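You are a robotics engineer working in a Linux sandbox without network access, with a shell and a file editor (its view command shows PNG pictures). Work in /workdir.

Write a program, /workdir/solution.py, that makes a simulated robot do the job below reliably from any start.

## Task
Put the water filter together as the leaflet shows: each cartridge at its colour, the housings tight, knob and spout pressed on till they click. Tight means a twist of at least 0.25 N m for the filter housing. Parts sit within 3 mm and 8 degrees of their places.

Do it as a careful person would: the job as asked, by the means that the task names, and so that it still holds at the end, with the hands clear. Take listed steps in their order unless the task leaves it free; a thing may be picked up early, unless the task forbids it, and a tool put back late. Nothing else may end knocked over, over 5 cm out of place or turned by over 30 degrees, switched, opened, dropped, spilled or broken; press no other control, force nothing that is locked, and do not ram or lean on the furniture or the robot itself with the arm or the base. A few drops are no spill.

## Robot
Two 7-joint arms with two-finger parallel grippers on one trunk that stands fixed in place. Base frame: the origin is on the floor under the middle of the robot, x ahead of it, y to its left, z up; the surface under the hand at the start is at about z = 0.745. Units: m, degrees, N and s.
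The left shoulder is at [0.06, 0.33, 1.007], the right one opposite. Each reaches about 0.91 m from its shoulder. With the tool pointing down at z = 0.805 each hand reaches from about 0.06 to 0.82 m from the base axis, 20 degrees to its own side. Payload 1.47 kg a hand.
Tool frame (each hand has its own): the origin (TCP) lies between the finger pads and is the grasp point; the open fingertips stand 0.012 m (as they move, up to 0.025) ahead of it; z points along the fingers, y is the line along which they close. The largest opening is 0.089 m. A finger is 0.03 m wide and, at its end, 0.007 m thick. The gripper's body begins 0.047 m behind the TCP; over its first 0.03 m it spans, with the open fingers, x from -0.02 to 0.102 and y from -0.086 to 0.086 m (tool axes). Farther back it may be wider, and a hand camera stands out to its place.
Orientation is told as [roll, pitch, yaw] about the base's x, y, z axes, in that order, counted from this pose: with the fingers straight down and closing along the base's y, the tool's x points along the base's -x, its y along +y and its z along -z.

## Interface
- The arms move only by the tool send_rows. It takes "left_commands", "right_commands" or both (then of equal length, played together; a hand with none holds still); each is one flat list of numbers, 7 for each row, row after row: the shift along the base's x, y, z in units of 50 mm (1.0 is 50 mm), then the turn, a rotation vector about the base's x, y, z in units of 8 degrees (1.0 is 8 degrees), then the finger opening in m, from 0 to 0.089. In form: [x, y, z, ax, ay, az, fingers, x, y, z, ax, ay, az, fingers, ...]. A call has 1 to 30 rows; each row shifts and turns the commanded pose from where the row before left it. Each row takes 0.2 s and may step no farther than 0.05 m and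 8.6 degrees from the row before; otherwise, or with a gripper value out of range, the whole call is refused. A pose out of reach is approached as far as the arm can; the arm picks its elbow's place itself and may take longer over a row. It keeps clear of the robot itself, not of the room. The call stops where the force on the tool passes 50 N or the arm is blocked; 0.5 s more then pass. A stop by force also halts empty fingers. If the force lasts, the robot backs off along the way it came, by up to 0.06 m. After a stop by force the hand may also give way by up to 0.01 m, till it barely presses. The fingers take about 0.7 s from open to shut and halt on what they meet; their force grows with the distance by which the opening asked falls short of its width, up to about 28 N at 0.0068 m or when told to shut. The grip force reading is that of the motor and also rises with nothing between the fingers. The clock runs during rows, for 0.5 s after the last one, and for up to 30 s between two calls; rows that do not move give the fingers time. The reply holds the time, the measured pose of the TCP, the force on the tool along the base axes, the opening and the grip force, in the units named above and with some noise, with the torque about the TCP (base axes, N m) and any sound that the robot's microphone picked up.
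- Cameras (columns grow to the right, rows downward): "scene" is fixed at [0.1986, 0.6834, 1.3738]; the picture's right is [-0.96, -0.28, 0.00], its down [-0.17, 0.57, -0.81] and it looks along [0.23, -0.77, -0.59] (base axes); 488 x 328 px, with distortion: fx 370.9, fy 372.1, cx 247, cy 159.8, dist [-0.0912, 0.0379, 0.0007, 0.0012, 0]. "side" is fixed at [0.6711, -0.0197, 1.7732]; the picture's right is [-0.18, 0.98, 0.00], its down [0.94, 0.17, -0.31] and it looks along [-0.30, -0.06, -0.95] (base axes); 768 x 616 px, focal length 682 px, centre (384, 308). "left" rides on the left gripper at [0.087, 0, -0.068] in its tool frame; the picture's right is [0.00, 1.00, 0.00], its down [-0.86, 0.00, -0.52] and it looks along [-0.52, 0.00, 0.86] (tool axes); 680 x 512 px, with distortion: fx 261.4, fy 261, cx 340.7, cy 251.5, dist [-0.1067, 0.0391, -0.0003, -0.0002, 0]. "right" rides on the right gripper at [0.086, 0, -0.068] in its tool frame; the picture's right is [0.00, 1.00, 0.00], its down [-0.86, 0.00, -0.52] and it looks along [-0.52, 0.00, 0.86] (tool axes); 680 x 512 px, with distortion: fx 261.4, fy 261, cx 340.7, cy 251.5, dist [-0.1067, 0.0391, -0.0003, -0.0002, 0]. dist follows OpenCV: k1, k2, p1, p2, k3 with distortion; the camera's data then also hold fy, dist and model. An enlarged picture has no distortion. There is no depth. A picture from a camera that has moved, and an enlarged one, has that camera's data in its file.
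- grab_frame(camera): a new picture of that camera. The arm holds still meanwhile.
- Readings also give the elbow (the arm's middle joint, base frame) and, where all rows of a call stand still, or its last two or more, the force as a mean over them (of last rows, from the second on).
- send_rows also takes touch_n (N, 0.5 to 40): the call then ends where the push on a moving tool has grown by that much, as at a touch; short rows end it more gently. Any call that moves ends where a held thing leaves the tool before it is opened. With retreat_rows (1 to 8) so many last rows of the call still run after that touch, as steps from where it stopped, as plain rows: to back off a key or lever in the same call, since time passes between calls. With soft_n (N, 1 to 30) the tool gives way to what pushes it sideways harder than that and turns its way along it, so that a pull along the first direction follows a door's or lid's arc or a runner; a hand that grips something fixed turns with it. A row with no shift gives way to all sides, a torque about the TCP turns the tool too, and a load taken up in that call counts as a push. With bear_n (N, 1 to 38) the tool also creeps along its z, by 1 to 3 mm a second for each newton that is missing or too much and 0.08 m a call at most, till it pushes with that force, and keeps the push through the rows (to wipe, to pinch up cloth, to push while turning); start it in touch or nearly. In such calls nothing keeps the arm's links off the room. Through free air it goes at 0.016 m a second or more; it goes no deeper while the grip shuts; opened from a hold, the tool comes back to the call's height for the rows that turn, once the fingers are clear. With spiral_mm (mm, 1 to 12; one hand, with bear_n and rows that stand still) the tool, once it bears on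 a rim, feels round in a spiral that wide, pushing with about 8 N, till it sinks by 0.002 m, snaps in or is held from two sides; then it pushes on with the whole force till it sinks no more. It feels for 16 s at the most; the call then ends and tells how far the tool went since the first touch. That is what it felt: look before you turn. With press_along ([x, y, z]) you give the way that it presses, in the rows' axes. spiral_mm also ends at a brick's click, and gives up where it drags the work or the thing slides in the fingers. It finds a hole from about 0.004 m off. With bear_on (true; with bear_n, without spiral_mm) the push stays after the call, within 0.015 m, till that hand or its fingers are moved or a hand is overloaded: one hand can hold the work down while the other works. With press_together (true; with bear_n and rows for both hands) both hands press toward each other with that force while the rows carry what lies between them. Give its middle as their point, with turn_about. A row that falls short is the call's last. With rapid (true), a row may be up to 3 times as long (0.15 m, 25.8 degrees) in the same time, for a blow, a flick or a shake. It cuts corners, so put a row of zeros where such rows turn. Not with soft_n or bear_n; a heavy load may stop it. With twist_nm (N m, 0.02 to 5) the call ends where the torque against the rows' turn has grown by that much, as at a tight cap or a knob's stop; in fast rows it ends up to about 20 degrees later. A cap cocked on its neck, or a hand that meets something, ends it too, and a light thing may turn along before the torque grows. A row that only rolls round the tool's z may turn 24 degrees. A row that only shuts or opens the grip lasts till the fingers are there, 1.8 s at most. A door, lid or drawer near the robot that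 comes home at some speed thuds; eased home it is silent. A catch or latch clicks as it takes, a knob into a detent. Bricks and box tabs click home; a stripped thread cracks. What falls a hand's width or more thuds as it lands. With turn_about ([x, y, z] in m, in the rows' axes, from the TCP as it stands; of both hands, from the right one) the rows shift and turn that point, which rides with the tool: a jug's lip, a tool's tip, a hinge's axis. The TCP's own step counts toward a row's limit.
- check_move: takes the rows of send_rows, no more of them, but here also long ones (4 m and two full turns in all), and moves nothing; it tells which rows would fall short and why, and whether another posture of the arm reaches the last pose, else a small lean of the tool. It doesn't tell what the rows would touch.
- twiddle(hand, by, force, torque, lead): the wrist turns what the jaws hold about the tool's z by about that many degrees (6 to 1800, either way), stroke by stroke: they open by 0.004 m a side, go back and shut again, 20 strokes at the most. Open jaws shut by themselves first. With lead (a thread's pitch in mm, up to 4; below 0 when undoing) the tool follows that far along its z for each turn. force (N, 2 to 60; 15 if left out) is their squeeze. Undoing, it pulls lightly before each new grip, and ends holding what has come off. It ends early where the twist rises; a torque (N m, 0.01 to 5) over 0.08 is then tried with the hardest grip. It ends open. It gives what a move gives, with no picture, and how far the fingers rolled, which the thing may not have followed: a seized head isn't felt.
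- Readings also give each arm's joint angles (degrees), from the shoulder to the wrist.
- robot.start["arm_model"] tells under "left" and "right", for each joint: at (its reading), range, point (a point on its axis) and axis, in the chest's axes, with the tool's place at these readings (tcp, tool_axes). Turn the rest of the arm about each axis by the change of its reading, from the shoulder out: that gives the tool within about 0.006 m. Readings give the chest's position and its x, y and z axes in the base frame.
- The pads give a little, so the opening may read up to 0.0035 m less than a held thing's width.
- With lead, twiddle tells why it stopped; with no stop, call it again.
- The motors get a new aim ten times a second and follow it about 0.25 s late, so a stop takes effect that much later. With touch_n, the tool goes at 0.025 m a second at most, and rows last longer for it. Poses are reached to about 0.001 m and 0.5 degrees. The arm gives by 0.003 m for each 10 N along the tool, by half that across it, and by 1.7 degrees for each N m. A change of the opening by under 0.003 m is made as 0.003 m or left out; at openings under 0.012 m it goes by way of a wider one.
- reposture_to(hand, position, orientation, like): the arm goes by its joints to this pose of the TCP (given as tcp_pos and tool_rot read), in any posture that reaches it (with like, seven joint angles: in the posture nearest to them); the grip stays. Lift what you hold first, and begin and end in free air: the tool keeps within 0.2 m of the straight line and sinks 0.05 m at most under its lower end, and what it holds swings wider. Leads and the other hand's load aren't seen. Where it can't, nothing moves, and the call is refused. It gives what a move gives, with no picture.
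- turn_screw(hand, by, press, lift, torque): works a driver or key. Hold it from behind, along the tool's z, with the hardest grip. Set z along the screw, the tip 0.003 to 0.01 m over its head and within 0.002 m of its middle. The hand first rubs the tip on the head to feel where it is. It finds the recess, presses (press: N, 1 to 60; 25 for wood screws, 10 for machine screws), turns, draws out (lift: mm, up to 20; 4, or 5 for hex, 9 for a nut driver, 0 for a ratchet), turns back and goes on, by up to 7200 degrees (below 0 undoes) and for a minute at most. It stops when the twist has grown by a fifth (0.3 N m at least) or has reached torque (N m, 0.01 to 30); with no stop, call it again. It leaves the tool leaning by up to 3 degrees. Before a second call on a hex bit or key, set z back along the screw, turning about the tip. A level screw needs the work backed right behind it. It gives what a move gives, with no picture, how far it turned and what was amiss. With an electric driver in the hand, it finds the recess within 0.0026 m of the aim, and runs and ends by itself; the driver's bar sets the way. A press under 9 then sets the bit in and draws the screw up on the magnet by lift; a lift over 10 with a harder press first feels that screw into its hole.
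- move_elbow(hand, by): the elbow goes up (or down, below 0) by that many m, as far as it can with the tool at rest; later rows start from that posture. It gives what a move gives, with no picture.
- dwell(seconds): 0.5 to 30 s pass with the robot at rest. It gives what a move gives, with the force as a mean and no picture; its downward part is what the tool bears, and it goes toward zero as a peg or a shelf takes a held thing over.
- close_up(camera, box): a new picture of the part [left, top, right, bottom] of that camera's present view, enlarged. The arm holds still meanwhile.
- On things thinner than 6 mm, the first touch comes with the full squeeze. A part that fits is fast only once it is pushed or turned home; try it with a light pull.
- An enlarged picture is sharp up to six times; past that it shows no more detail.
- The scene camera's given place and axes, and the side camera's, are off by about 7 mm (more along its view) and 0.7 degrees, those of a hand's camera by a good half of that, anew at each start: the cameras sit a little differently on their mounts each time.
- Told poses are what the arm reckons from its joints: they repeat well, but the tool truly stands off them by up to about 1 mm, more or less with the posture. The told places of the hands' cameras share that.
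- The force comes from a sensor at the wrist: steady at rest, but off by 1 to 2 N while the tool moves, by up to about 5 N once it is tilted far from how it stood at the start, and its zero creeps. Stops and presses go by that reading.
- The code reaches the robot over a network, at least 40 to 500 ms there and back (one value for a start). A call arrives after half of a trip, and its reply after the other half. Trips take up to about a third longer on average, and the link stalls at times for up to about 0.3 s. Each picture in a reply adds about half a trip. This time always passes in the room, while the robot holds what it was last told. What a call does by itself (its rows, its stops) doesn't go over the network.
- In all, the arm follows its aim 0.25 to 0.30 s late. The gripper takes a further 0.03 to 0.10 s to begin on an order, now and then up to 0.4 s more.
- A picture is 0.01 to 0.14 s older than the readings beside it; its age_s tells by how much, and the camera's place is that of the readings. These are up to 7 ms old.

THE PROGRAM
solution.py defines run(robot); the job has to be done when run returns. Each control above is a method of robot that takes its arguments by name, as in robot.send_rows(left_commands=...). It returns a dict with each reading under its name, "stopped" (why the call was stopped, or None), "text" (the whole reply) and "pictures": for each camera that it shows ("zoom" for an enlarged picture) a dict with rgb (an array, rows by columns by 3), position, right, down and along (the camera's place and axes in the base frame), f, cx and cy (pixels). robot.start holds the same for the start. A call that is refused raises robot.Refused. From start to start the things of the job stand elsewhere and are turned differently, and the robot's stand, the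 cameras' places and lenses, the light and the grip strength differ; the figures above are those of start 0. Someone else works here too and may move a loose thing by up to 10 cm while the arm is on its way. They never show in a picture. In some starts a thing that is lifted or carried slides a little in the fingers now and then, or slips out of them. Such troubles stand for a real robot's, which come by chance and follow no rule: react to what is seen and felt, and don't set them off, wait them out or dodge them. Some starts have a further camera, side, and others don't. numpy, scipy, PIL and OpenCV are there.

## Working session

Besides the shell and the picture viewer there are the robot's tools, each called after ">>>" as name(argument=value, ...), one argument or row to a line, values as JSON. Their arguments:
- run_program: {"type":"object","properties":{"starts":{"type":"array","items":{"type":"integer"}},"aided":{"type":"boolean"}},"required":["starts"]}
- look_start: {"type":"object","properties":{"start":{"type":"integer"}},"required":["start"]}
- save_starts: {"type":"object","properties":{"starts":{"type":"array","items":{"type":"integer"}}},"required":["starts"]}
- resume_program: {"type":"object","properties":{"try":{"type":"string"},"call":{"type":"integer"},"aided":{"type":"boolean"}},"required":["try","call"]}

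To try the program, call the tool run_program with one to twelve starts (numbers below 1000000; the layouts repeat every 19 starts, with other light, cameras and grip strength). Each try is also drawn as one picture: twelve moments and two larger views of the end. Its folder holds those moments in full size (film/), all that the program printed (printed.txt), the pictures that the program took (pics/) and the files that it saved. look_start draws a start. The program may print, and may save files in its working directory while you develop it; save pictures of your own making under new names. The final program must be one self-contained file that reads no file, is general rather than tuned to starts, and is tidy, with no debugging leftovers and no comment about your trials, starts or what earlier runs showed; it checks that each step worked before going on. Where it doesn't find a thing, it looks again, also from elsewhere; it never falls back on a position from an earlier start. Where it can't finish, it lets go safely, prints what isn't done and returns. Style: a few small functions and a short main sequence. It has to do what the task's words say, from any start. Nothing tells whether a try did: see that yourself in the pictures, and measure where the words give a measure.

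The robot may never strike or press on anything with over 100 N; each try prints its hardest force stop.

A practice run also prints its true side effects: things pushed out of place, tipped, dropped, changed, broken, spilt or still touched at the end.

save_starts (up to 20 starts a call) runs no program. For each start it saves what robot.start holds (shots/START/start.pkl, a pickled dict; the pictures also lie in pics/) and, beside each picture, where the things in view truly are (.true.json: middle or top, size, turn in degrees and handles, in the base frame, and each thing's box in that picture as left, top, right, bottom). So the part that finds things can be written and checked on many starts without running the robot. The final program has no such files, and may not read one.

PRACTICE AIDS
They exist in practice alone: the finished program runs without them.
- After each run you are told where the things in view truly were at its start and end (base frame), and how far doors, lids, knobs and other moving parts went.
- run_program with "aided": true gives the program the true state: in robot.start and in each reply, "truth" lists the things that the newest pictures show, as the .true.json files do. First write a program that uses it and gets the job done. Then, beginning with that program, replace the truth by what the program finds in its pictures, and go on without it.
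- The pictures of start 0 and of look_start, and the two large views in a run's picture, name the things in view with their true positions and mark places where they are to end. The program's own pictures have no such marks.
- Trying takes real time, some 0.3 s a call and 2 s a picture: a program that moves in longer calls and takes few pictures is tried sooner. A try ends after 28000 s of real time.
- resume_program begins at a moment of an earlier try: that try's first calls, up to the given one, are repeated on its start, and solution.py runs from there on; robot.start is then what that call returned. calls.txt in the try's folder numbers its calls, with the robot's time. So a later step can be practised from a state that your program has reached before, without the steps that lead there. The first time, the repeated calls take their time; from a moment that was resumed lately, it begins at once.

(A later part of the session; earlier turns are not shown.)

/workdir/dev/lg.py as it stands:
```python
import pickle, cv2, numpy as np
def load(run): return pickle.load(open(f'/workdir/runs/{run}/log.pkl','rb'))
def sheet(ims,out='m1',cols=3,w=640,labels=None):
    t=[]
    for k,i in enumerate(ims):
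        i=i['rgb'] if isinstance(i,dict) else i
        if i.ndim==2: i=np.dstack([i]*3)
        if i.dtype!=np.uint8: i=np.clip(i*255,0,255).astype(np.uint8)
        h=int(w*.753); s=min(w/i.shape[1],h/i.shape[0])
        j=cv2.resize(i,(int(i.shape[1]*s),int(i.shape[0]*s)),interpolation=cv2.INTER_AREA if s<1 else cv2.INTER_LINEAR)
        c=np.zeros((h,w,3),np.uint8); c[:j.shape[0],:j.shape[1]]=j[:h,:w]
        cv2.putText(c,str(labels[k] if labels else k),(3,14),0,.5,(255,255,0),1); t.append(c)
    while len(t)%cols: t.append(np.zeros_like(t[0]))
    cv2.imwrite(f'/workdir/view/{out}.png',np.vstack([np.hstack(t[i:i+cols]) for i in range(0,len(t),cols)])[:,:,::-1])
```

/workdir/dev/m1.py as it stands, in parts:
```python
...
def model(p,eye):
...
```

>>> run_program(
  starts=[0,15],
  aided=true,
)

```text
start 0: the program ran to its end; ended at 136 s after 119 calls; force stops 2, the hardest at 58 N; side effects: none; picture: runs/010_start0/film.png
truly, at the start (base frame, m): seal ring middle [0.332, -0.007, 0.758], turned -2.0 degrees; sediment cartridge middle [0.528, 0.166, 0.792], turned 140.0 degrees; cartridge stopper middle [0.542, -0.041, 0.757], turned 111.0 degrees; seal ring middle [0.33, -0.094, 0.758], turned -2.0 degrees; carbon cartridge middle [0.619, 0.256, 0.792], turned 172.0 degrees; cartridge stopper middle [0.647, 0.167, 0.757], turned 6.0 degrees; seal ring middle [0.327, -0.181, 0.758], turned -2.0 degrees; ceramic cartridge middle [0.348, 0.191, 0.792], turned 145.0 degrees; cartridge stopper middle [0.417, 0.276, 0.757], turned 171.0 degrees; filter housing middle [0.542, -0.284, 0.815], turned 3.0 degrees; filter housing middle [0.441, -0.25, 0.815], turned 0.0 degrees; filter housing middle [0.395, -0.377, 0.771],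 turned 115.0 degrees; swan spout middle [0.52, -0.178, 0.835], turned -94.0 degrees; tap knob middle [0.307, -0.28, 0.755], turned -72.0 degrees; seal rest middle [0.33, -0.094, 0.75], turned -92.0 degrees; spout stand middle [0.521, -0.163, 0.759], turned -94.0 degrees
truly, at the end (base frame, m): seal ring middle [0.425, 0.07, 0.777], turned -1.0 degrees; sediment cartridge middle [0.528, 0.166, 0.792], turned 140.0 degrees; cartridge stopper middle [0.542, -0.041, 0.757], turned 111.0 degrees; seal ring middle [0.425, -0.015, 0.777], turned -2.0 degrees; carbon cartridge middle [0.619, 0.256, 0.792], turned 172.0 degrees; cartridge stopper middle [0.647, 0.167, 0.757], turned 6.0 degrees; seal ring middle [0.425, -0.1, 0.777], turned 0.0 degrees; ceramic cartridge middle [0.348, 0.191, 0.792], turned 145.0 degrees; cartridge stopper middle [0.417, 0.276, 0.757], turned 171.0 degrees; filter housing middle [0.542, -0.284, 0.815], turned 3.0 degrees; filter housing middle [0.441, -0.25, 0.815], turned -1.0 degrees; filter housing middle [0.395, -0.377, 0.771], turned 115.0 degrees; swan spout middle [0.52, -0.178, 0.835], turned -94.0 degrees; tap knob middle [0.399, -0.178, 0.785], turned -119.0 degrees; seal rest middle [0.324, -0.094, 0.75], turned -90.0 degrees; spout stand middle [0.521, -0.163, 0.759], turned -94.0 degrees
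.0115 1.4 j [33, 26, 20, 108, -12, 47, -30] stopped in row 13 (left hand): the force on the tool changed by as muc 
grip l [0.4027, -0.1003, 0.8224] [-0.2, 0.0, 89.9] F [0.2, -0.1, 0.2] T [0.01, 0.04, 0.0] o 0.0163 0.0 j [33, 26, 20, 108, -12, 47, -30]  
 l [0.4026, -0.0997, 0.8719] [-0.2, 0.0, 89.9] F [0.3, -0.1, 0.0] T [0.02, 0.04, -0.01] o 0.0163 0.0 j [32, 22, 21, 106, -10, 53, -31]  
([0.425, -0.1, 0.777], 0, 0.0, [0.775, 0.779])
 l [0.4003, 0.2494, 1.0495] [0.0, 0.1, 0.2] F [0.0, 0.0, 0.1] T [0.0, -0.01, -0.01] o 0.0163 0.0 j [15, -25, -1, 127, 0, 77, -165]  
grip r [0.3067, -0.2797, 0.775] [-0.1, -0.2, 89.7] F [0.0, -0.2, 0.4] T [0.02, -0.01, -0.01] o 0.0255 27.6 j [-19, -20, 39, 171, 29, 26, 82]  
 r [0.3066, -0.2812, 0.9646] [-0.1, -0.2, 89.7] F [0.5, 0.1, 0.2] T [0.0, 0.07, -0.01] o 0.0255 27.4 j [-19, -50, 24, 154, 19, 75, 81]  
0.0012 r [0.3996, -0.1775, 0.8061] [0.0, 0.9, 44.5] F [0.5, -0.5, 1.8] T [-0.04, 0.01, -0.01] o 0.0255 27.8 j [-62, -11, 88, 147, 18, 35, 146] stopped in row 2 (right hand): it sank and bears again, or is held fro 
0, 1.0, -0.0001], [0.0, 0.0001, 1.0]]
stops so far: 1, the hardest at 58 N
stopped in row 2 (right hand): it sank and bears again, or is held from two sides; the commanded pose is now the measured one
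grip r [0.3993, -0.1774, 0.807] [-0.1, 0.9, 44.5] F [-0.2, 0.2, 0.4] T [0.0, -0.02, 0.0] o 0.0344 0.0 j [-61, -11, 88, 147, 18, 35, 145]  
grip r [0.3979, -0.1783, 0.8445] [-0.1, 0.9, 44.5] F [-0.1, 0.0, 0.2] T [0.01, -0.01, -0.01] o 0.0 22.7 j [-44, -18, 69, 145, 24, 44, 141]  
 r [0.3997, -0.1775, 0.8202] [0.0, 0.9, 44.5] F [0.1, 0.0, 1.3] T [0.04, 0.02, -0.01] o 0.0 21.8 j [-52, -12, 78, 146, 19, 38, 145] stopped in row 10 (right hand): the force on the tool changed by as mu 
0.0008 [-0.8, -0.3, 3.8] None None
0.0007 [-2.9, -1.1, 7.4] None None
0.0006 [-5.4, -0.3, 11.2] None None
0.0006 [-4.8, -2.3, 13.8] None None
0.0004 [-9.0, -1.8, 21.0] None None
0.0004 [-10.0, -3.8, 24.7] None None
-0.0004 [-13.5, -3.3, 27.7] snap None
-0.0004 [-16.8, -7.4, 33.2] None None
-0.0004 [-17.3, -6.1, 36.4] None None
-0.0005 [-19.3, -8.6, 41.0] None None
0.0001 [-4.1, -1.5, 7.5] None stopped in row 1 (right hand): the force on the tool passed its limit at 54 N (the readings are from after the stop); the commanded pose is now the measured one
 r [0.3984, -0.1791, 0.9936] [0.2, 1.5, 44.5] F [0.0, -0.1, -0.1] T [0.02, 0.01, -0.01] o 0.0 22.3 j [-35, -31, 49, 130, 23, 74, 138]  
[([0.399, -0.178, 0.785], 0, -119.0, [0.775, 0.795])]

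start 15: the program ran to its end; ended at 57 s after 48 calls; force stops 0; side effects: none; picture: runs/010_start15/film.png
truly, at the start (base frame, m): seal ring middle [0.468, 0.149, 0.758], turned -10.0 degrees; sediment cartridge middle [0.664, 0.21, 0.792], turned 139.0 degrees; cartridge stopper middle [0.56, 0.424, 0.757], turned -97.0 degrees; seal ring middle [0.453, 0.064, 0.758], turned -10.0 degrees; carbon cartridge middle [0.571, 0.353, 0.792], turned -150.0 degrees; cartridge stopper middle [0.447, 0.349, 0.757], turned -43.0 degrees; seal ring middle [0.438, -0.022, 0.758], turned -10.0 degrees; ceramic cartridge middle [0.544, 0.229, 0.792], turned 32.0 degrees; cartridge stopper middle [0.712, 0.129, 0.757], turned 90.0 degrees; filter housing middle [0.807, -0.237, 0.771], turned 65.0 degrees; filter housing middle [0.642, -0.31, 0.771], turned 78.0 degrees; filter housing middle [0.594, -0.198, 0.815], turned 29.0 degrees; swan spout middle [0.671, -0.105, 0.835], turned -101.0 degrees; tap knob middle [0.454, -0.122, 0.755], turned -98.0 degrees; seal rest middle [0.453, 0.064, 0.75], turned -100.0 degrees; spout stand middle [0.674, -0.09, 0.759], turned -101.0 degrees
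truly, at the end (base frame, m): seal ring middle [0.475, 0.159, 0.758], turned -10.0 degrees; sediment cartridge middle [0.664, 0.21, 0.792], turned 139.0 degrees; cartridge stopper middle [0.56, 0.424, 0.757], turned -97.0 degrees; seal ring middle [0.453, 0.055, 0.758], turned -11.0 degrees; carbon cartridge middle [0.571, 0.353, 0.792], turned -150.0 degrees; cartridge stopper middle [0.447, 0.349, 0.757], turned -43.0 degrees; seal ring middle [0.439, -0.024, 0.758], turned -11.0 degrees; ceramic cartridge middle [0.544, 0.229, 0.792], turned 32.0 degrees; cartridge stopper middle [0.712, 0.129, 0.757], turned 90.0 degrees; filter housing middle [0.807, -0.237, 0.771], turned 65.0 degrees; filter housing middle [0.642, -0.31, 0.771], turned 78.0 degrees; filter housing middle [0.594, -0.198, 0.815], turned 29.0 degrees; swan spout middle [0.671, -0.105, 0.835], turned -101.0 degrees; tap knob middle [0.454, -0.122, 0.755], turned -98.0 degrees; seal rest middle [0.457, 0.061, 0.75], turned -100.0 degrees; ribbed roller middle [0.455, 0.51, 0.765], turned -90.0 degrees
 r [0.4227, -0.2632, 1.0438] [-1.0, 0.0, 1.2] F [0.1, -0.3, -0.3] T [0.02, 0.02, 0.01] o 0.0887 0.1 j [64, -30, -42, 124, -21, 80, -150] stopped in row 4 (right hand): the arm was blocked; the commanded pose 
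 l [0.4681, 0.1487, 0.7727] [0.0, 0.4, 80.2] F [0.2, 0.0, 0.1] T [0.0, 0.02, 0.0] o 0.0608 0.1 j [69, 22, -44, 132, 29, 34, -96]  
shut l [0.4681, 0.1485, 0.7726] [0.0, 0.4, 79.7] F [0.0, 0.0, -0.1] T [0.0, -0.01, 0.0] o 0.0533 0.7 j [69, 22, -44, 132, 29, 34, -97]  
-0.005 0.053 0.0527 0.1 ([0.47, 0.162, 0.758], 0, -9.0, [0.756, 0.76])
 l [0.4687, 0.1488, 0.8529] [0.0, 0.1, 80.1] F [0.0, 0.0, 0.1] T [0.0, 0.01, 0.0] o 0.0612 0.0 j [77, 8, -54, 131, 10, 44, -83]  
 l [0.4534, 0.0631, 0.7741] [0.1, 0.1, 79.7] F [0.2, 0.0, 0.2] T [0.01, 0.03, 0.01] o 0.0612 0.0 j [75, 26, -41, 126, 29, 37, -86]  
shut l [0.4534, 0.0632, 0.7741] [0.1, 0.1, 79.7] F [0.0, 0.1, 0.4] T [-0.01, 0.01, 0.0] o 0.0504 0.1 j [75, 26, -41, 126, 29, 37, -86]  
-0.005 0.05 0.0504 0.1 ([0.452, 0.056, 0.758], 0, -10.0, [0.756, 0.76])
 l [0.4537, 0.0637, 0.8536] [0.0, 0.2, 79.7] F [0.0, 0.0, -0.1] T [0.0, 0.01, 0.01] o 0.0605 0.0 j [83, 15, -50, 124, 16, 46, -78]  
 l [0.4382, -0.0232, 0.7744] [-0.4, 0.3, 80.4] F [0.2, -0.2, 0.3] T [0.02, 0.01, -0.01] o 0.0605 0.1 j [80, 32, -38, 116, 30, 41, -77]  
shut l [0.4381, -0.0229, 0.7744] [-0.4, 0.3, 80.4] F [0.2, -0.1, 0.3] T [0.01, 0.02, -0.01] o 0.0524 0.0 j [80, 32, -38, 116, 30, 40, -77]  
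-0.003 0.053 0.0524 0.0 ([0.439, -0.023, 0.758], 0, -10.0, [0.756, 0.76])
 l [0.4384, -0.0224, 0.8548] [-0.4, 0.4, 80.0] F [0.1, 0.0, 0.1] T [0.01, 0.02, 0.0] o 0.0608 0.1 j [85, 22, -46, 115, 21, 50, -72]  
 l [0.4, 0.2503, 1.0492] [0.4, -0.1, 0.2] F [-0.1, 0.0, 0.2] T [0.01, -0.02, 0.0] o 0.0608 0.0 j [78, -42, -46, 125, -29, 87, -137]
```

```bash
cd /workdir; grep -v "^right_\|^chest\|^left_" runs/010_start0/printed.txt | cut -c1-200 | sed 's/ j \[[^]]*\]//' | head -26;  cd dev; python3 -c "
from lg import *
L=load('010_start0')+load('010_start15')
sheet(L,cols=6,w=320)
"
```

```text
 r [0.3001, -0.3596, 1.1503] [0.0, 0.0, -0.1] F [0.1, -0.2, -0.1] T [0.03, 0.01, 0.0] o 0.0888 0.0  
 l [0.3113, -0.0072, 0.7813] [0.0, -0.1, 90.1] F [0.1, 0.0, -0.2] T [0.0, 0.01, 0.0] o 0.02 0.1  
shut l [0.3112, -0.0071, 0.7813] [0.0, -0.1, 90.1] F [0.1, 0.0, -0.1] T [-0.01, 0.01, 0.0] o 0.0111 28.2  
0.0003 0 0.0111 27.8 ([0.333, -0.006, 0.798], 0, -2.0, [0.796, 0.8])
 l [0.4038, 0.0688, 0.8422] [0.0, -0.1, 90.1] F [-0.1, -0.1, 0.0] T [0.01, -0.02, -0.01] o 0.0111 28.5  
 l [0.4036, 0.0693, 0.8223] [0.0, -0.1, 90.1] F [-0.2, 0.3, 0.8] T [-0.02, 0.0, 0.0] o 0.0111 27.1 stopped in row 12 (left hand): the force on the tool changed by as mu
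grip l [0.4035, 0.0691, 0.8225] [0.0, -0.1, 90.1] F [-0.8, -0.6, 0.7] T [0.04, 0.03, -0.01] o 0.0159 0.0  
 l [0.4034, 0.0698, 0.8718] [0.0, -0.1, 90.1] F [0.1, 0.1, 0.2] T [-0.02, 0.01, 0.0] o 0.0163 0.0  
([0.425, 0.07, 0.777], 0, -1.0, [0.775, 0.779])
 l [0.3089, -0.0951, 0.781] [0.0, 0.2, 90.1] F [0.5, -0.1, 0.4] T [0.02, 0.07, 0.0] o 0.0204 0.0  
shut l [0.3081, -0.0954, 0.7812] [0.0, 0.2, 90.1] F [0.3, -0.3, 0.2] T [0.03, 0.05, 0.0] o 0.0115 12.3  
0.0003 0.009 0.0115 13.0 ([0.33, -0.095, 0.798], 0, -4.0, [0.796, 0.8])
 l [0.4033, -0.0147, 0.842] [0.0, 0.2, 90.1] F [0.0, -0.1, 0.1] T [0.0, 0.01, -0.01] o 0.0115 12.6  
 l [0.4039, -0.0155, 0.8224] [0.0, 0.2, 90.1] F [0.0, -0.2, 0.7] T [0.04, 0.02, -0.01] o 0.0115 12.7 stopped in row 12 (left hand): the force on the tool changed by as
grip l [0.4038, -0.0156, 0.8226] [0.0, 0.2, 90.1] F [-0.4, -0.5, 0.7] T [0.02, 0.03, -0.02] o 0.0155 0.0  
 l [0.4031, -0.0149, 0.872] [0.0, 0.2, 90.1] F [0.0, -0.1, -0.1] T [0.0, 0.0, -0.01] o 0.0159 0.1  
([0.425, -0.015, 0.777], 0, -2.0, [0.775, 0.779])
 l [0.3049, -0.1818, 0.7809] [-0.3, -0.2, 90.1] F [0.3, -0.3, 0.2] T [0.05, 0.03, 0.0] o 0.02 0.0  
shut l [0.305, -0.1817, 0.7812] [-0.4, 0.3, 90.1] F [0.4, 0.0, 0.6] T [-0.02, 0.0, 0.0] o 0.0115 1.4  
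-0.0005 0.0105 0.0115 1.6 ([0.326, -0.182, 0.798], 0, -2.0, [0.796, 0.801])
 l [0.4027, -0.1011, 0.8419] [-0.2, 0.0, 89.9] F [0.1, 0.0, -0.1] T [0.01, 0.02, -0.01] o 0.0115 1.0  
 l [0.4028, -0.1003, 0.8223] [-0.2, 0.0, 89.9] F [0.2, 0.0, 0.3] T [0.0, 0.02, 0.0] o 0.0115 1.4 stopped in row 13 (left hand): the force on the tool changed by as mu
grip l [0.4027, -0.1003, 0.8224] [-0.2, 0.0, 89.9] F [0.2, -0.1, 0.2] T [0.01, 0.04, 0.0] o 0.0163 0.0  
 l [0.4026, -0.0997, 0.8719] [-0.2, 0.0, 89.9] F [0.3, -0.1, 0.0] T [0.02, 0.04, -0.01] o 0.0163 0.0  
([0.425, -0.1, 0.777], 0, 0.0, [0.775, 0.779])
 l [0.4003, 0.2494, 1.0495] [0.0, 0.1, 0.2] F [0.0, 0.0, 0.1] T [0.0, -0.01, -0.01] o 0.0163 0.0  
```

View /workdir/view/m1.png

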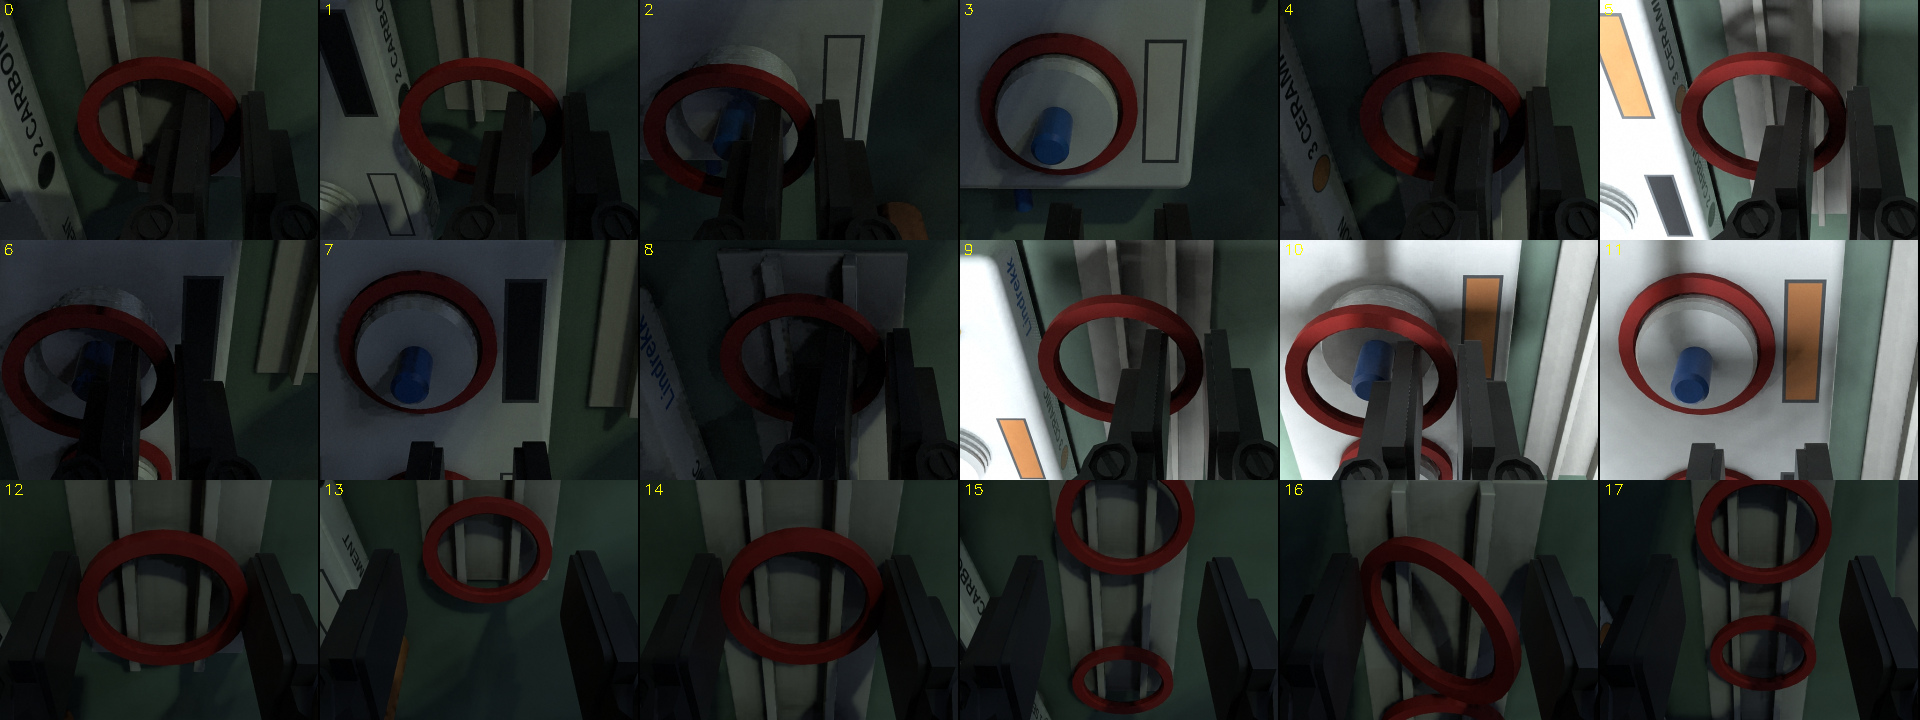

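```bash
cd /workdir; mkdir -p src; cat > src/a_base.py <<'E'
"""Assembles the water filter: rings, cartridges, stoppers, housings, knob and spout."""
import cv2
import numpy as np
from scipy.spatial.transform import Rotation

TABLE = 0.745
UP = np.array([0.0, 0.0, 1.0])


class Trouble(Exception):
    """A step did not work out."""


# ---------------------------------------------------------------- poses

def unit(v):
    return v / np.maximum(np.linalg.norm(v, axis=-1, keepdims=True), 1e-12)


def turn(vector):
    """The rotation matrix of a rotation vector."""
    return cv2.Rodrigues(np.asarray(vector, float))[0]


def euler(yaw=0.0, pitch=0.0, roll=0.0):
    return Rotation.from_euler("xyz", [roll, pitch, yaw], degrees=True).as_matrix()


def tool_axes(yaw=0.0, pitch=0.0, roll=0.0):
    return euler(yaw, pitch, roll) * [-1, 1, -1]


def heading(v):
    return np.degrees(np.arctan2(v[1], v[0]))


class Pose:
    """A place p and axes R; `pose @ other` chains poses and `pose(points)` maps points."""

    def __init__(self, p=(0, 0, 0), R=np.eye(3)):
        self.p, self.R = np.array(p, float), np.array(R, float)

    def __matmul__(self, other):
        return Pose(self(other.p), self.R @ other.R)

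    def __call__(self, points):
        return np.asarray(points) @ self.R.T + self.p

    def __add__(self, shift):
        return Pose(self.p + shift, self.R)

    def inverse(self):
        return Pose(-self.p @ self.R, self.R.T)

    def nudged(self, step):
        """Shifted by step[:3] and turned by step[3:], in its own axes."""
        return self @ Pose(step[:3], turn(step[3:]))

    @property
    def axis(self):
        return self.R[:, 2]


E
cat > src/b_arm.py <<'E'
# ---------------------------------------------------------------- arms

CAMERA = Pose((0.0865, 0, -0.0683), np.transpose([[0, 1, 0], [-0.856, 0, -0.517], [-0.517, 0, 0.856]]))


def fingertip(opening):
    """How far the fingertips stand ahead of the TCP."""
    return np.sqrt(0.055 ** 2 - (opening / 2 - 0.009) ** 2) - 0.030


class Arm:
    """One arm with its gripper and hand camera."""

    def __init__(self, robot, name):
        self.robot, self.name, self.side = robot, name, 1 if name == "left" else -1
        self.model = {key: np.array(value) for key, value in robot.start["arm_model"][name].items()}
        self.chest = np.array(robot.start["chest position"])
        self.shoulder = self.chest + self.model["point"][0]
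        self.state, self.opening, self.clicks = robot.start, 0.089, 0
        self.mount = CAMERA
        self.swivel = np.radians(0 if name == "left" else 35)      # keeps the right elbow off the wall

    def read(self, key):
        return np.array(self.state[f"{self.name}_{key}"])

    @property
    def pose(self):
        return Pose(self.read("tcp_pos"), tool_axes(*self.read("tool_rot")[::-1]))

    def call(self, control, **arguments):
        self.state = getattr(self.robot, control)(**arguments)
        self.clicks += any(word in str(self.state.get("heard")) for word in ("snap", "click"))
        return self.state["stopped"]

    def chain(self, joints):
        """The joints' points and axes and the tool's pose at these joint angles (radians)."""
        link, points, axes = Pose(self.chest), [], []
        for angle, point, axis in zip(joints - np.radians(self.model["at"]), self.model["point"], self.model["axis"]):
            points.append(link(point))
            axes.append(link.R @ axis)
            R = turn(axis * angle)
            link = link @ Pose(point - R @ point, R)
        return np.array(points), np.array(axes), link @ Pose(self.model["tcp"], self.model["tool_axes"].T)

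    def stretch(self, pose):
        """The distance from shoulder to wrist that a tool pose needs."""
        x, y, z = pose.inverse()(self.shoulder)
        return np.hypot(np.hypot(x, y) - 0.076, z + 0.247)

    def solve(self, pose, joints):
        """Joint angles for a tool pose with the elbow at its swivel, starting from `joints`; or None."""
        for _ in range(60):
            points, axes, tool = self.chain(joints)
            line = unit(points[4] - points[0])
            left = unit(np.cross(UP, line))
            across = left * np.cos(self.swivel) - np.cross(line, left) * np.sin(self.swivel)
            error = np.r_[pose.p - tool.p, 0.3 * Rotation.from_matrix(pose.R @ tool.R.T).as_rotvec(),
                          0.3 * across @ (points[0] - points[3])]
            if np.abs(error).max() < 2e-4:
                joints = (joints + np.pi) % (2 * np.pi) - np.pi
                low, high = np.radians(self.model["range"].T + [[9], [-9]])
                return joints if np.all((low < joints) & (joints < high)) else None
            elbow = np.cross(axes, points[3] - points) * (np.arange(7) < 3)[:, None]
            wrist = np.cross(axes, points[4] - points) * (np.arange(7) < 4)[:, None]
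            share = (points[3] - points[0]) @ line / np.linalg.norm(points[4] - points[0])
            J = np.c_[np.cross(axes, tool.p - points), 0.3 * axes, 0.3 * (elbow - share * wrist) @ across].T
            step = J.T @ np.linalg.solve(J @ J.T + 2e-5 * np.eye(7), error)
            joints = joints + step * min(1, 0.5 / np.abs(step).max())
        return None

    def posture(self, pose):
        """The elbow-up joint angles for a tool pose, or None if it is out of reach."""
        if self.stretch(pose) > 0.64:
            return None
        bearing = heading(pose.p - 0.2 * pose.axis - self.shoulder)
        roll = (heading(-pose.R[:, 0]) - bearing) % 360 - 180
        lean = 0 if self.side > 0 else 60
        joints = np.radians([-self.side * bearing + lean, lean / 2, -lean, 105, lean / 2, 65, self.side * roll])
        return self.solve(pose, joints)

    def swing(self, pose):
        """Goes through free air to a pose, by the joints, into the posture that `posture` gives."""
        joints = self.posture(pose)
        if joints is None:
            raise Trouble(f"the {self.name} arm does not reach {pose.p.round(2)}")
        angles = Rotation.from_matrix(pose.R * [-1, 1, -1]).as_euler("xyz", degrees=True)
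        stopped = self.call("reposture_to", hand=self.name, position=pose.p.tolist(),
                            orientation=angles.tolist(), like=np.degrees(joints).tolist())
        if stopped:
            raise Trouble(stopped)

    def send(self, rows, **options):
        """Sends rows of shift (m) and turn (rad); returns why they were stopped, or None."""
        flat = [np.r_[np.array(row[:3]) / 0.05, np.degrees(row[3:]) / 8, self.opening] for row in rows]
        return self.call("send_rows", **{f"{self.name}_commands": np.ravel(flat).tolist()}, **options)

    def move(self, pose, step=0.03, **options):
        """Goes in a straight line; returns why it was stopped, or None."""
        way = np.r_[pose.p - self.pose.p, Rotation.from_matrix(pose.R @ self.pose.R.T).as_rotvec()]
        count = int(np.clip(max(np.linalg.norm(way[:3]) / step, np.linalg.norm(way[3:]) / 0.12) + 1, 1, 29))
        return self.send([way / count] * count + [np.zeros(6)], **options)

    def settle(self, pose):
        """Goes to a pose nearby and corrects what is left of the error."""
        for _ in range(4):
            stopped = self.move(pose)
            if stopped:
                raise Trouble(stopped)
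            if np.linalg.norm(pose.p - self.pose.p) < 3e-4 and np.abs(pose.R - self.pose.R).max() < 0.003:
                return

    def grip(self, opening):
        self.opening = float(np.clip(opening, 0, 0.089))
        self.send([np.zeros(6)])
        return float(self.read("opening"))


E
cat > dev/t_survey.py <<'E'
import pickle, time
def run(robot):
    arms=[Arm(robot,'left'),Arm(robot,'right')]; log=[]
    for a in arms: a.grip(.012)
    for x,y,z,yaw,pitch in ((.40,.17,1.11,15,0),(.60,.20,1.09,180,15)):
        for a in arms:
            t=a.state['time_s']; T=Pose((x,a.side*y,z),tool_axes(a.side*yaw,pitch)); q0=a.read('joint angles')
            try: a.swing(T)
            except Exception as e: print('ERR',e)
            print(a.name[0],q0.round(),np.degrees(a.posture(T)).round(),a.read('joint angles').round(),((a.pose.p-T.p)*1000).round(1),a.read('elbow'),round(a.state['time_s']-t,1))
            a.send([np.zeros(6)])
        for a in arms:
            o=robot.grab_frame(camera=a.name); log.append(dict(o['pictures'][a.name],arm=a.name,p=a.pose.p,R=a.pose.R,opening=a.opening,truth=o.get('truth')))
    pickle.dump(log,open('log.pkl','wb'))
E
cat src/a_base.py src/b_arm.py > dev/lib.py; cat dev/lib.py dev/t_survey.py > solution.py
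cd dev; cat > t_ik.py <<'E'
from lib import *
import pickle,time
class Rb: start=pickle.load(open('/workdir/shots/0/start.pkl','rb'))
for n in('left','right'):
    a=Arm(Rb,n); s=a.side
    for p,yaw,pitch in(((.4,.17,1.11),15,0),((.6,.2,1.09),180,15),((.3,.28,.775),60,0),((.42,.43,.78),60,0),((.42,.43,.78),200,0),((.75,.3,.78),60,0),((.82,.37,.78),20,-20),((.5,-.15,.92),100,0),((.42,0,1.05),90,-45),((.42,0,1.05),270,45),((.25,.3,1.2),60,0)):
        T=Pose(np.array(p)*[1,s,1],tool_axes(s*yaw,pitch)); t=time.time(); q=a.posture(T)
        print(n,p,yaw,pitch,round(a.stretch(T),3),None if q is None else (np.degrees(q).round(),a.chain(q)[0][3].round(2)),round(time.time()-t,3))
E
python3 t_ik.py
```

```text
left (0.4, 0.17, 1.11) 15 0 0.461 (array([  25.,  -19.,    0.,  113.,    0.,   86., -140.]), array([0.02, 0.35, 1.3 ])) 0.002
left (0.6, 0.2, 1.09) 180 15 0.518 (array([15.,  3.,  0., 97., -4., 65., 16.]), array([0.13, 0.31, 1.3 ])) 0.001
left (0.3, 0.28, 0.775) 60 0 0.17 None 0.004
left (0.42, 0.43, 0.78) 60 0 0.298 (array([ -16.,    4.,   -0.,  149.,   -0.,   27., -136.]), array([0.13, 0.35, 1.3 ])) 0.001
left (0.42, 0.43, 0.78) 200 0 0.298 (array([-16.,   4.,  -0., 149.,  -0.,  27.,   4.]), array([0.13, 0.35, 1.3 ])) 0.001
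left (0.75, 0.3, 0.78) 60 0 0.615 (array([   2.,   58.,   -0.,   60.,    0.,   62., -118.]), array([0.34, 0.32, 1.12])) 0.001
left (0.82, 0.37, 0.78) 20 -20 0.609 (array([  -2.,   60.,   -0.,   63.,  -10.,   38., -155.]), array([0.34, 0.34, 1.11])) 0.001
left (0.5, -0.15, 0.92) 100 0 0.597 (array([ 47.,  39.,  -0.,  69.,   0.,  72., -33.]), array([0.21, 0.16, 1.2 ])) 0.001
left (0.42, 0, 1.05) 90 -45 0.612 (array([ 56.,  35.,  -0.,  60., -27., 122., -41.]), array([0.18, 0.16, 1.22])) 0.001
left (0.42, 0, 1.05) 270 45 0.612 (array([ 56.,  35.,  -0.,  60., -27., 122., 139.]), array([0.18, 0.16, 1.22])) 0.001
left (0.25, 0.3, 1.2) 60 0 0.455 (array([   9.,  -46.,   -0.,  114.,   -0.,  112., -111.]), array([-0.11,  0.36,  1.25])) 0.001
right (0.4, 0.17, 1.11) 15 0 0.461 (array([ 142.,   32., -134.,  112.,   22.,   92., -162.]), array([-0.01, -0.22,  1.28])) 0.002
right (0.6, 0.2, 1.09) 180 15 0.518 (array([ 89.,  28., -92.,  96.,  30.,  71.,  -6.]), array([ 0.11, -0.2 ,  1.27])) 0.001
right (0.3, 0.28, 0.775) 60 0 0.17 (array([ 137.,   37., -109.,  169.,   59.,   42., -148.]), array([-0.03, -0.18,  1.25])) 0.002
right (0.42, 0.43, 0.78) 60 0 0.298 None 0.001
right (0.42, 0.43, 0.78) 200 0 0.298 (array([ 70.,  35., -81., 145.,  55.,  44., -35.]), array([ 0.17, -0.18,  1.24])) 0.001
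right (0.75, 0.3, 0.78) 60 0 0.615 (array([  23.,   65.,  -39.,   58.,   38.,   68., -133.]), array([ 0.33, -0.25,  1.1 ])) 0.001
right (0.82, 0.37, 0.78) 20 -20 0.609 None 0.001
right (0.5, -0.15, 0.92) 100 0 0.597 (array([ 75.,  48., -48.,  68.,  34.,  78., -49.]), array([ 0.16, -0.11,  1.18])) 0.001
right (0.42, 0, 1.05) 90 -45 0.612 (array([ 84.,  43., -50.,  62.,  -5., 116., -57.]), array([ 0.12, -0.11,  1.2 ])) 0.001
right (0.42, 0, 1.05) 270 45 0.612 (array([ 84.,  43., -50.,  62.,  -5., 116., 123.]), array([ 0.12, -0.11,  1.2 ])) 0.001
right (0.25, 0.3, 1.2) 60 0 0.455 None 0.003
```

```bash
cd /workdir && ls && ls dev src runs shots | head -120 && cat src/a_base.py src/b_arm.py
```

```text
dev
pics
runs
shots
solution.py
src
start0
view
dev:
lg.py
lib.py
m1.py
m2.py
meas.py
montage.py
t_ik.py
t_survey.py
x0.py

runs:
002_start0
003_start0
005_start0
006_start0
007_start0
008_start0
009_start0
010_start0
010_start15

shots:
0
1
10
11
12
13
14
15
16
17
18
19
2
20
21
22
23
24
25
26
27
28
29
3
30
31
32
33
34
35
36
37
4
5
6
7
8
9

src:
a_base.py
b_arm.py
"""Assembles the water filter: rings, cartridges, stoppers, housings, knob and spout."""
import cv2
import numpy as np
from scipy.spatial.transform import Rotation

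TABLE = 0.745
UP = np.array([0.0, 0.0, 1.0])


class Trouble(Exception):
    """A step did not work out."""


# ---------------------------------------------------------------- poses

def unit(v):
    return v / np.maximum(np.linalg.norm(v, axis=-1, keepdims=True), 1e-12)


def turn(vector):
    """The rotation matrix of a rotation vector."""
    return cv2.Rodrigues(np.asarray(vector, float))[0]


def euler(yaw=0.0, pitch=0.0, roll=0.0):
    return Rotation.from_euler("xyz", [roll, pitch, yaw], degrees=True).as_matrix()


def tool_axes(yaw=0.0, pitch=0.0, roll=0.0):
    return euler(yaw, pitch, roll) * [-1, 1, -1]


def heading(v):
    return np.degrees(np.arctan2(v[1], v[0]))


class Pose:
    """A place p and axes R; `pose @ other` chains poses and `pose(points)` maps points."""

    def __init__(self, p=(0, 0, 0), R=np.eye(3)):
        self.p, self.R = np.array(p, float), np.array(R, float)

    def __matmul__(self, other):
        return Pose(self(other.p), self.R @ other.R)

    def __call__(self, points):
        return np.asarray(points) @ self.R.T + self.p

    def __add__(self, shift):
        return Pose(self.p + shift, self.R)

    def inverse(self):
        return Pose(-self.p @ self.R, self.R.T)

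    def nudged(self, step):
        """Shifted by step[:3] and turned by step[3:], in its own axes."""
        return self @ Pose(step[:3], turn(step[3:]))

    @property
    def axis(self):
        return self.R[:, 2]


# ---------------------------------------------------------------- arms

CAMERA = Pose((0.0865, 0, -0.0683), np.transpose([[0, 1, 0], [-0.856, 0, -0.517], [-0.517, 0, 0.856]]))


def fingertip(opening):
    """How far the fingertips stand ahead of the TCP."""
    return np.sqrt(0.055 ** 2 - (opening / 2 - 0.009) ** 2) - 0.030


class Arm:
    """One arm with its gripper and hand camera."""

    def __init__(self, robot, name):
        self.robot, self.name, self.side = robot, name, 1 if name == "left" else -1
        self.model = {key: np.array(value) for key, value in robot.start["arm_model"][name].items()}
        self.chest = np.array(robot.start["chest position"])
        self.shoulder = self.chest + self.model["point"][0]
        self.state, self.opening, self.clicks = robot.start, 0.089, 0
        self.mount = CAMERA
        self.swivel = np.radians(0 if name == "left" else 35)      # keeps the right elbow off the wall

    def read(self, key):
        return np.array(self.state[f"{self.name}_{key}"])

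    @property
    def pose(self):
        return Pose(self.read("tcp_pos"), tool_axes(*self.read("tool_rot")[::-1]))

    def call(self, control, **arguments):
        self.state = getattr(self.robot, control)(**arguments)
        self.clicks += any(word in str(self.state.get("heard")) for word in ("snap", "click"))
        return self.state["stopped"]

    def chain(self, joints):
        """The joints' points and axes and the tool's pose at these joint angles (radians)."""
        link, points, axes = Pose(self.chest), [], []
        for angle, point, axis in zip(joints - np.radians(self.model["at"]), self.model["point"], self.model["axis"]):
            points.append(link(point))
            axes.append(link.R @ axis)
            R = turn(axis * angle)
            link = link @ Pose(point - R @ point, R)
        return np.array(points), np.array(axes), link @ Pose(self.model["tcp"], self.model["tool_axes"].T)

    def stretch(self, pose):
        """The distance from shoulder to wrist that a tool pose needs."""
        x, y, z = pose.inverse()(self.shoulder)
        return np.hypot(np.hypot(x, y) - 0.076, z + 0.247)

    def solve(self, pose, joints):
        """Joint angles for a tool pose with the elbow at its swivel, starting from `joints`; or None."""
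        for _ in range(60):
            points, axes, tool = self.chain(joints)
            line = unit(points[4] - points[0])
            left = unit(np.cross(UP, line))
            across = left * np.cos(self.swivel) - np.cross(line, left) * np.sin(self.swivel)
            error = np.r_[pose.p - tool.p, 0.3 * Rotation.from_matrix(pose.R @ tool.R.T).as_rotvec(),
                          0.3 * across @ (points[0] - points[3])]
            if np.abs(error).max() < 2e-4:
                joints = (joints + np.pi) % (2 * np.pi) - np.pi
                low, high = np.radians(self.model["range"].T + [[9], [-9]])
                return joints if np.all((low < joints) & (joints < high)) else None
            elbow = np.cross(axes, points[3] - points) * (np.arange(7) < 3)[:, None]
            wrist = np.cross(axes, points[4] - points) * (np.arange(7) < 4)[:, None]
            share = (points[3] - points[0]) @ line / np.linalg.norm(points[4] - points[0])
            J = np.c_[np.cross(axes, tool.p - points), 0.3 * axes, 0.3 * (elbow - share * wrist) @ across].T
            step = J.T @ np.linalg.solve(J @ J.T + 2e-5 * np.eye(7), error)
            joints = joints + step * min(1, 0.5 / np.abs(step).max())
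        return None

    def posture(self, pose):
        """The elbow-up joint angles for a tool pose, or None if it is out of reach."""
        if self.stretch(pose) > 0.64:
            return None
        bearing = heading(pose.p - 0.2 * pose.axis - self.shoulder)
        roll = (heading(-pose.R[:, 0]) - bearing) % 360 - 180
        lean = 0 if self.side > 0 else 60
        joints = np.radians([-self.side * bearing + lean, lean / 2, -lean, 105, lean / 2, 65, self.side * roll])
        return self.solve(pose, joints)

    def swing(self, pose):
        """Goes through free air to a pose, by the joints, into the posture that `posture` gives."""
        joints = self.posture(pose)
        if joints is None:
            raise Trouble(f"the {self.name} arm does not reach {pose.p.round(2)}")
        angles = Rotation.from_matrix(pose.R * [-1, 1, -1]).as_euler("xyz", degrees=True)
        stopped = self.call("reposture_to", hand=self.name, position=pose.p.tolist(),
                            orientation=angles.tolist(), like=np.degrees(joints).tolist())
        if stopped:
            raise Trouble(stopped)

    def send(self, rows, **options):
        """Sends rows of shift (m) and turn (rad); returns why they were stopped, or None."""
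        flat = [np.r_[np.array(row[:3]) / 0.05, np.degrees(row[3:]) / 8, self.opening] for row in rows]
        return self.call("send_rows", **{f"{self.name}_commands": np.ravel(flat).tolist()}, **options)

    def move(self, pose, step=0.03, **options):
        """Goes in a straight line; returns why it was stopped, or None."""
        way = np.r_[pose.p - self.pose.p, Rotation.from_matrix(pose.R @ self.pose.R.T).as_rotvec()]
        count = int(np.clip(max(np.linalg.norm(way[:3]) / step, np.linalg.norm(way[3:]) / 0.12) + 1, 1, 29))
        return self.send([way / count] * count + [np.zeros(6)], **options)

    def settle(self, pose):
        """Goes to a pose nearby and corrects what is left of the error."""
        for _ in range(4):
            stopped = self.move(pose)
            if stopped:
                raise Trouble(stopped)
            if np.linalg.norm(pose.p - self.pose.p) < 3e-4 and np.abs(pose.R - self.pose.R).max() < 0.003:
                return

    def grip(self, opening):
        self.opening = float(np.clip(opening, 0, 0.089))
        self.send([np.zeros(6)])
        return float(self.read("opening"))
```

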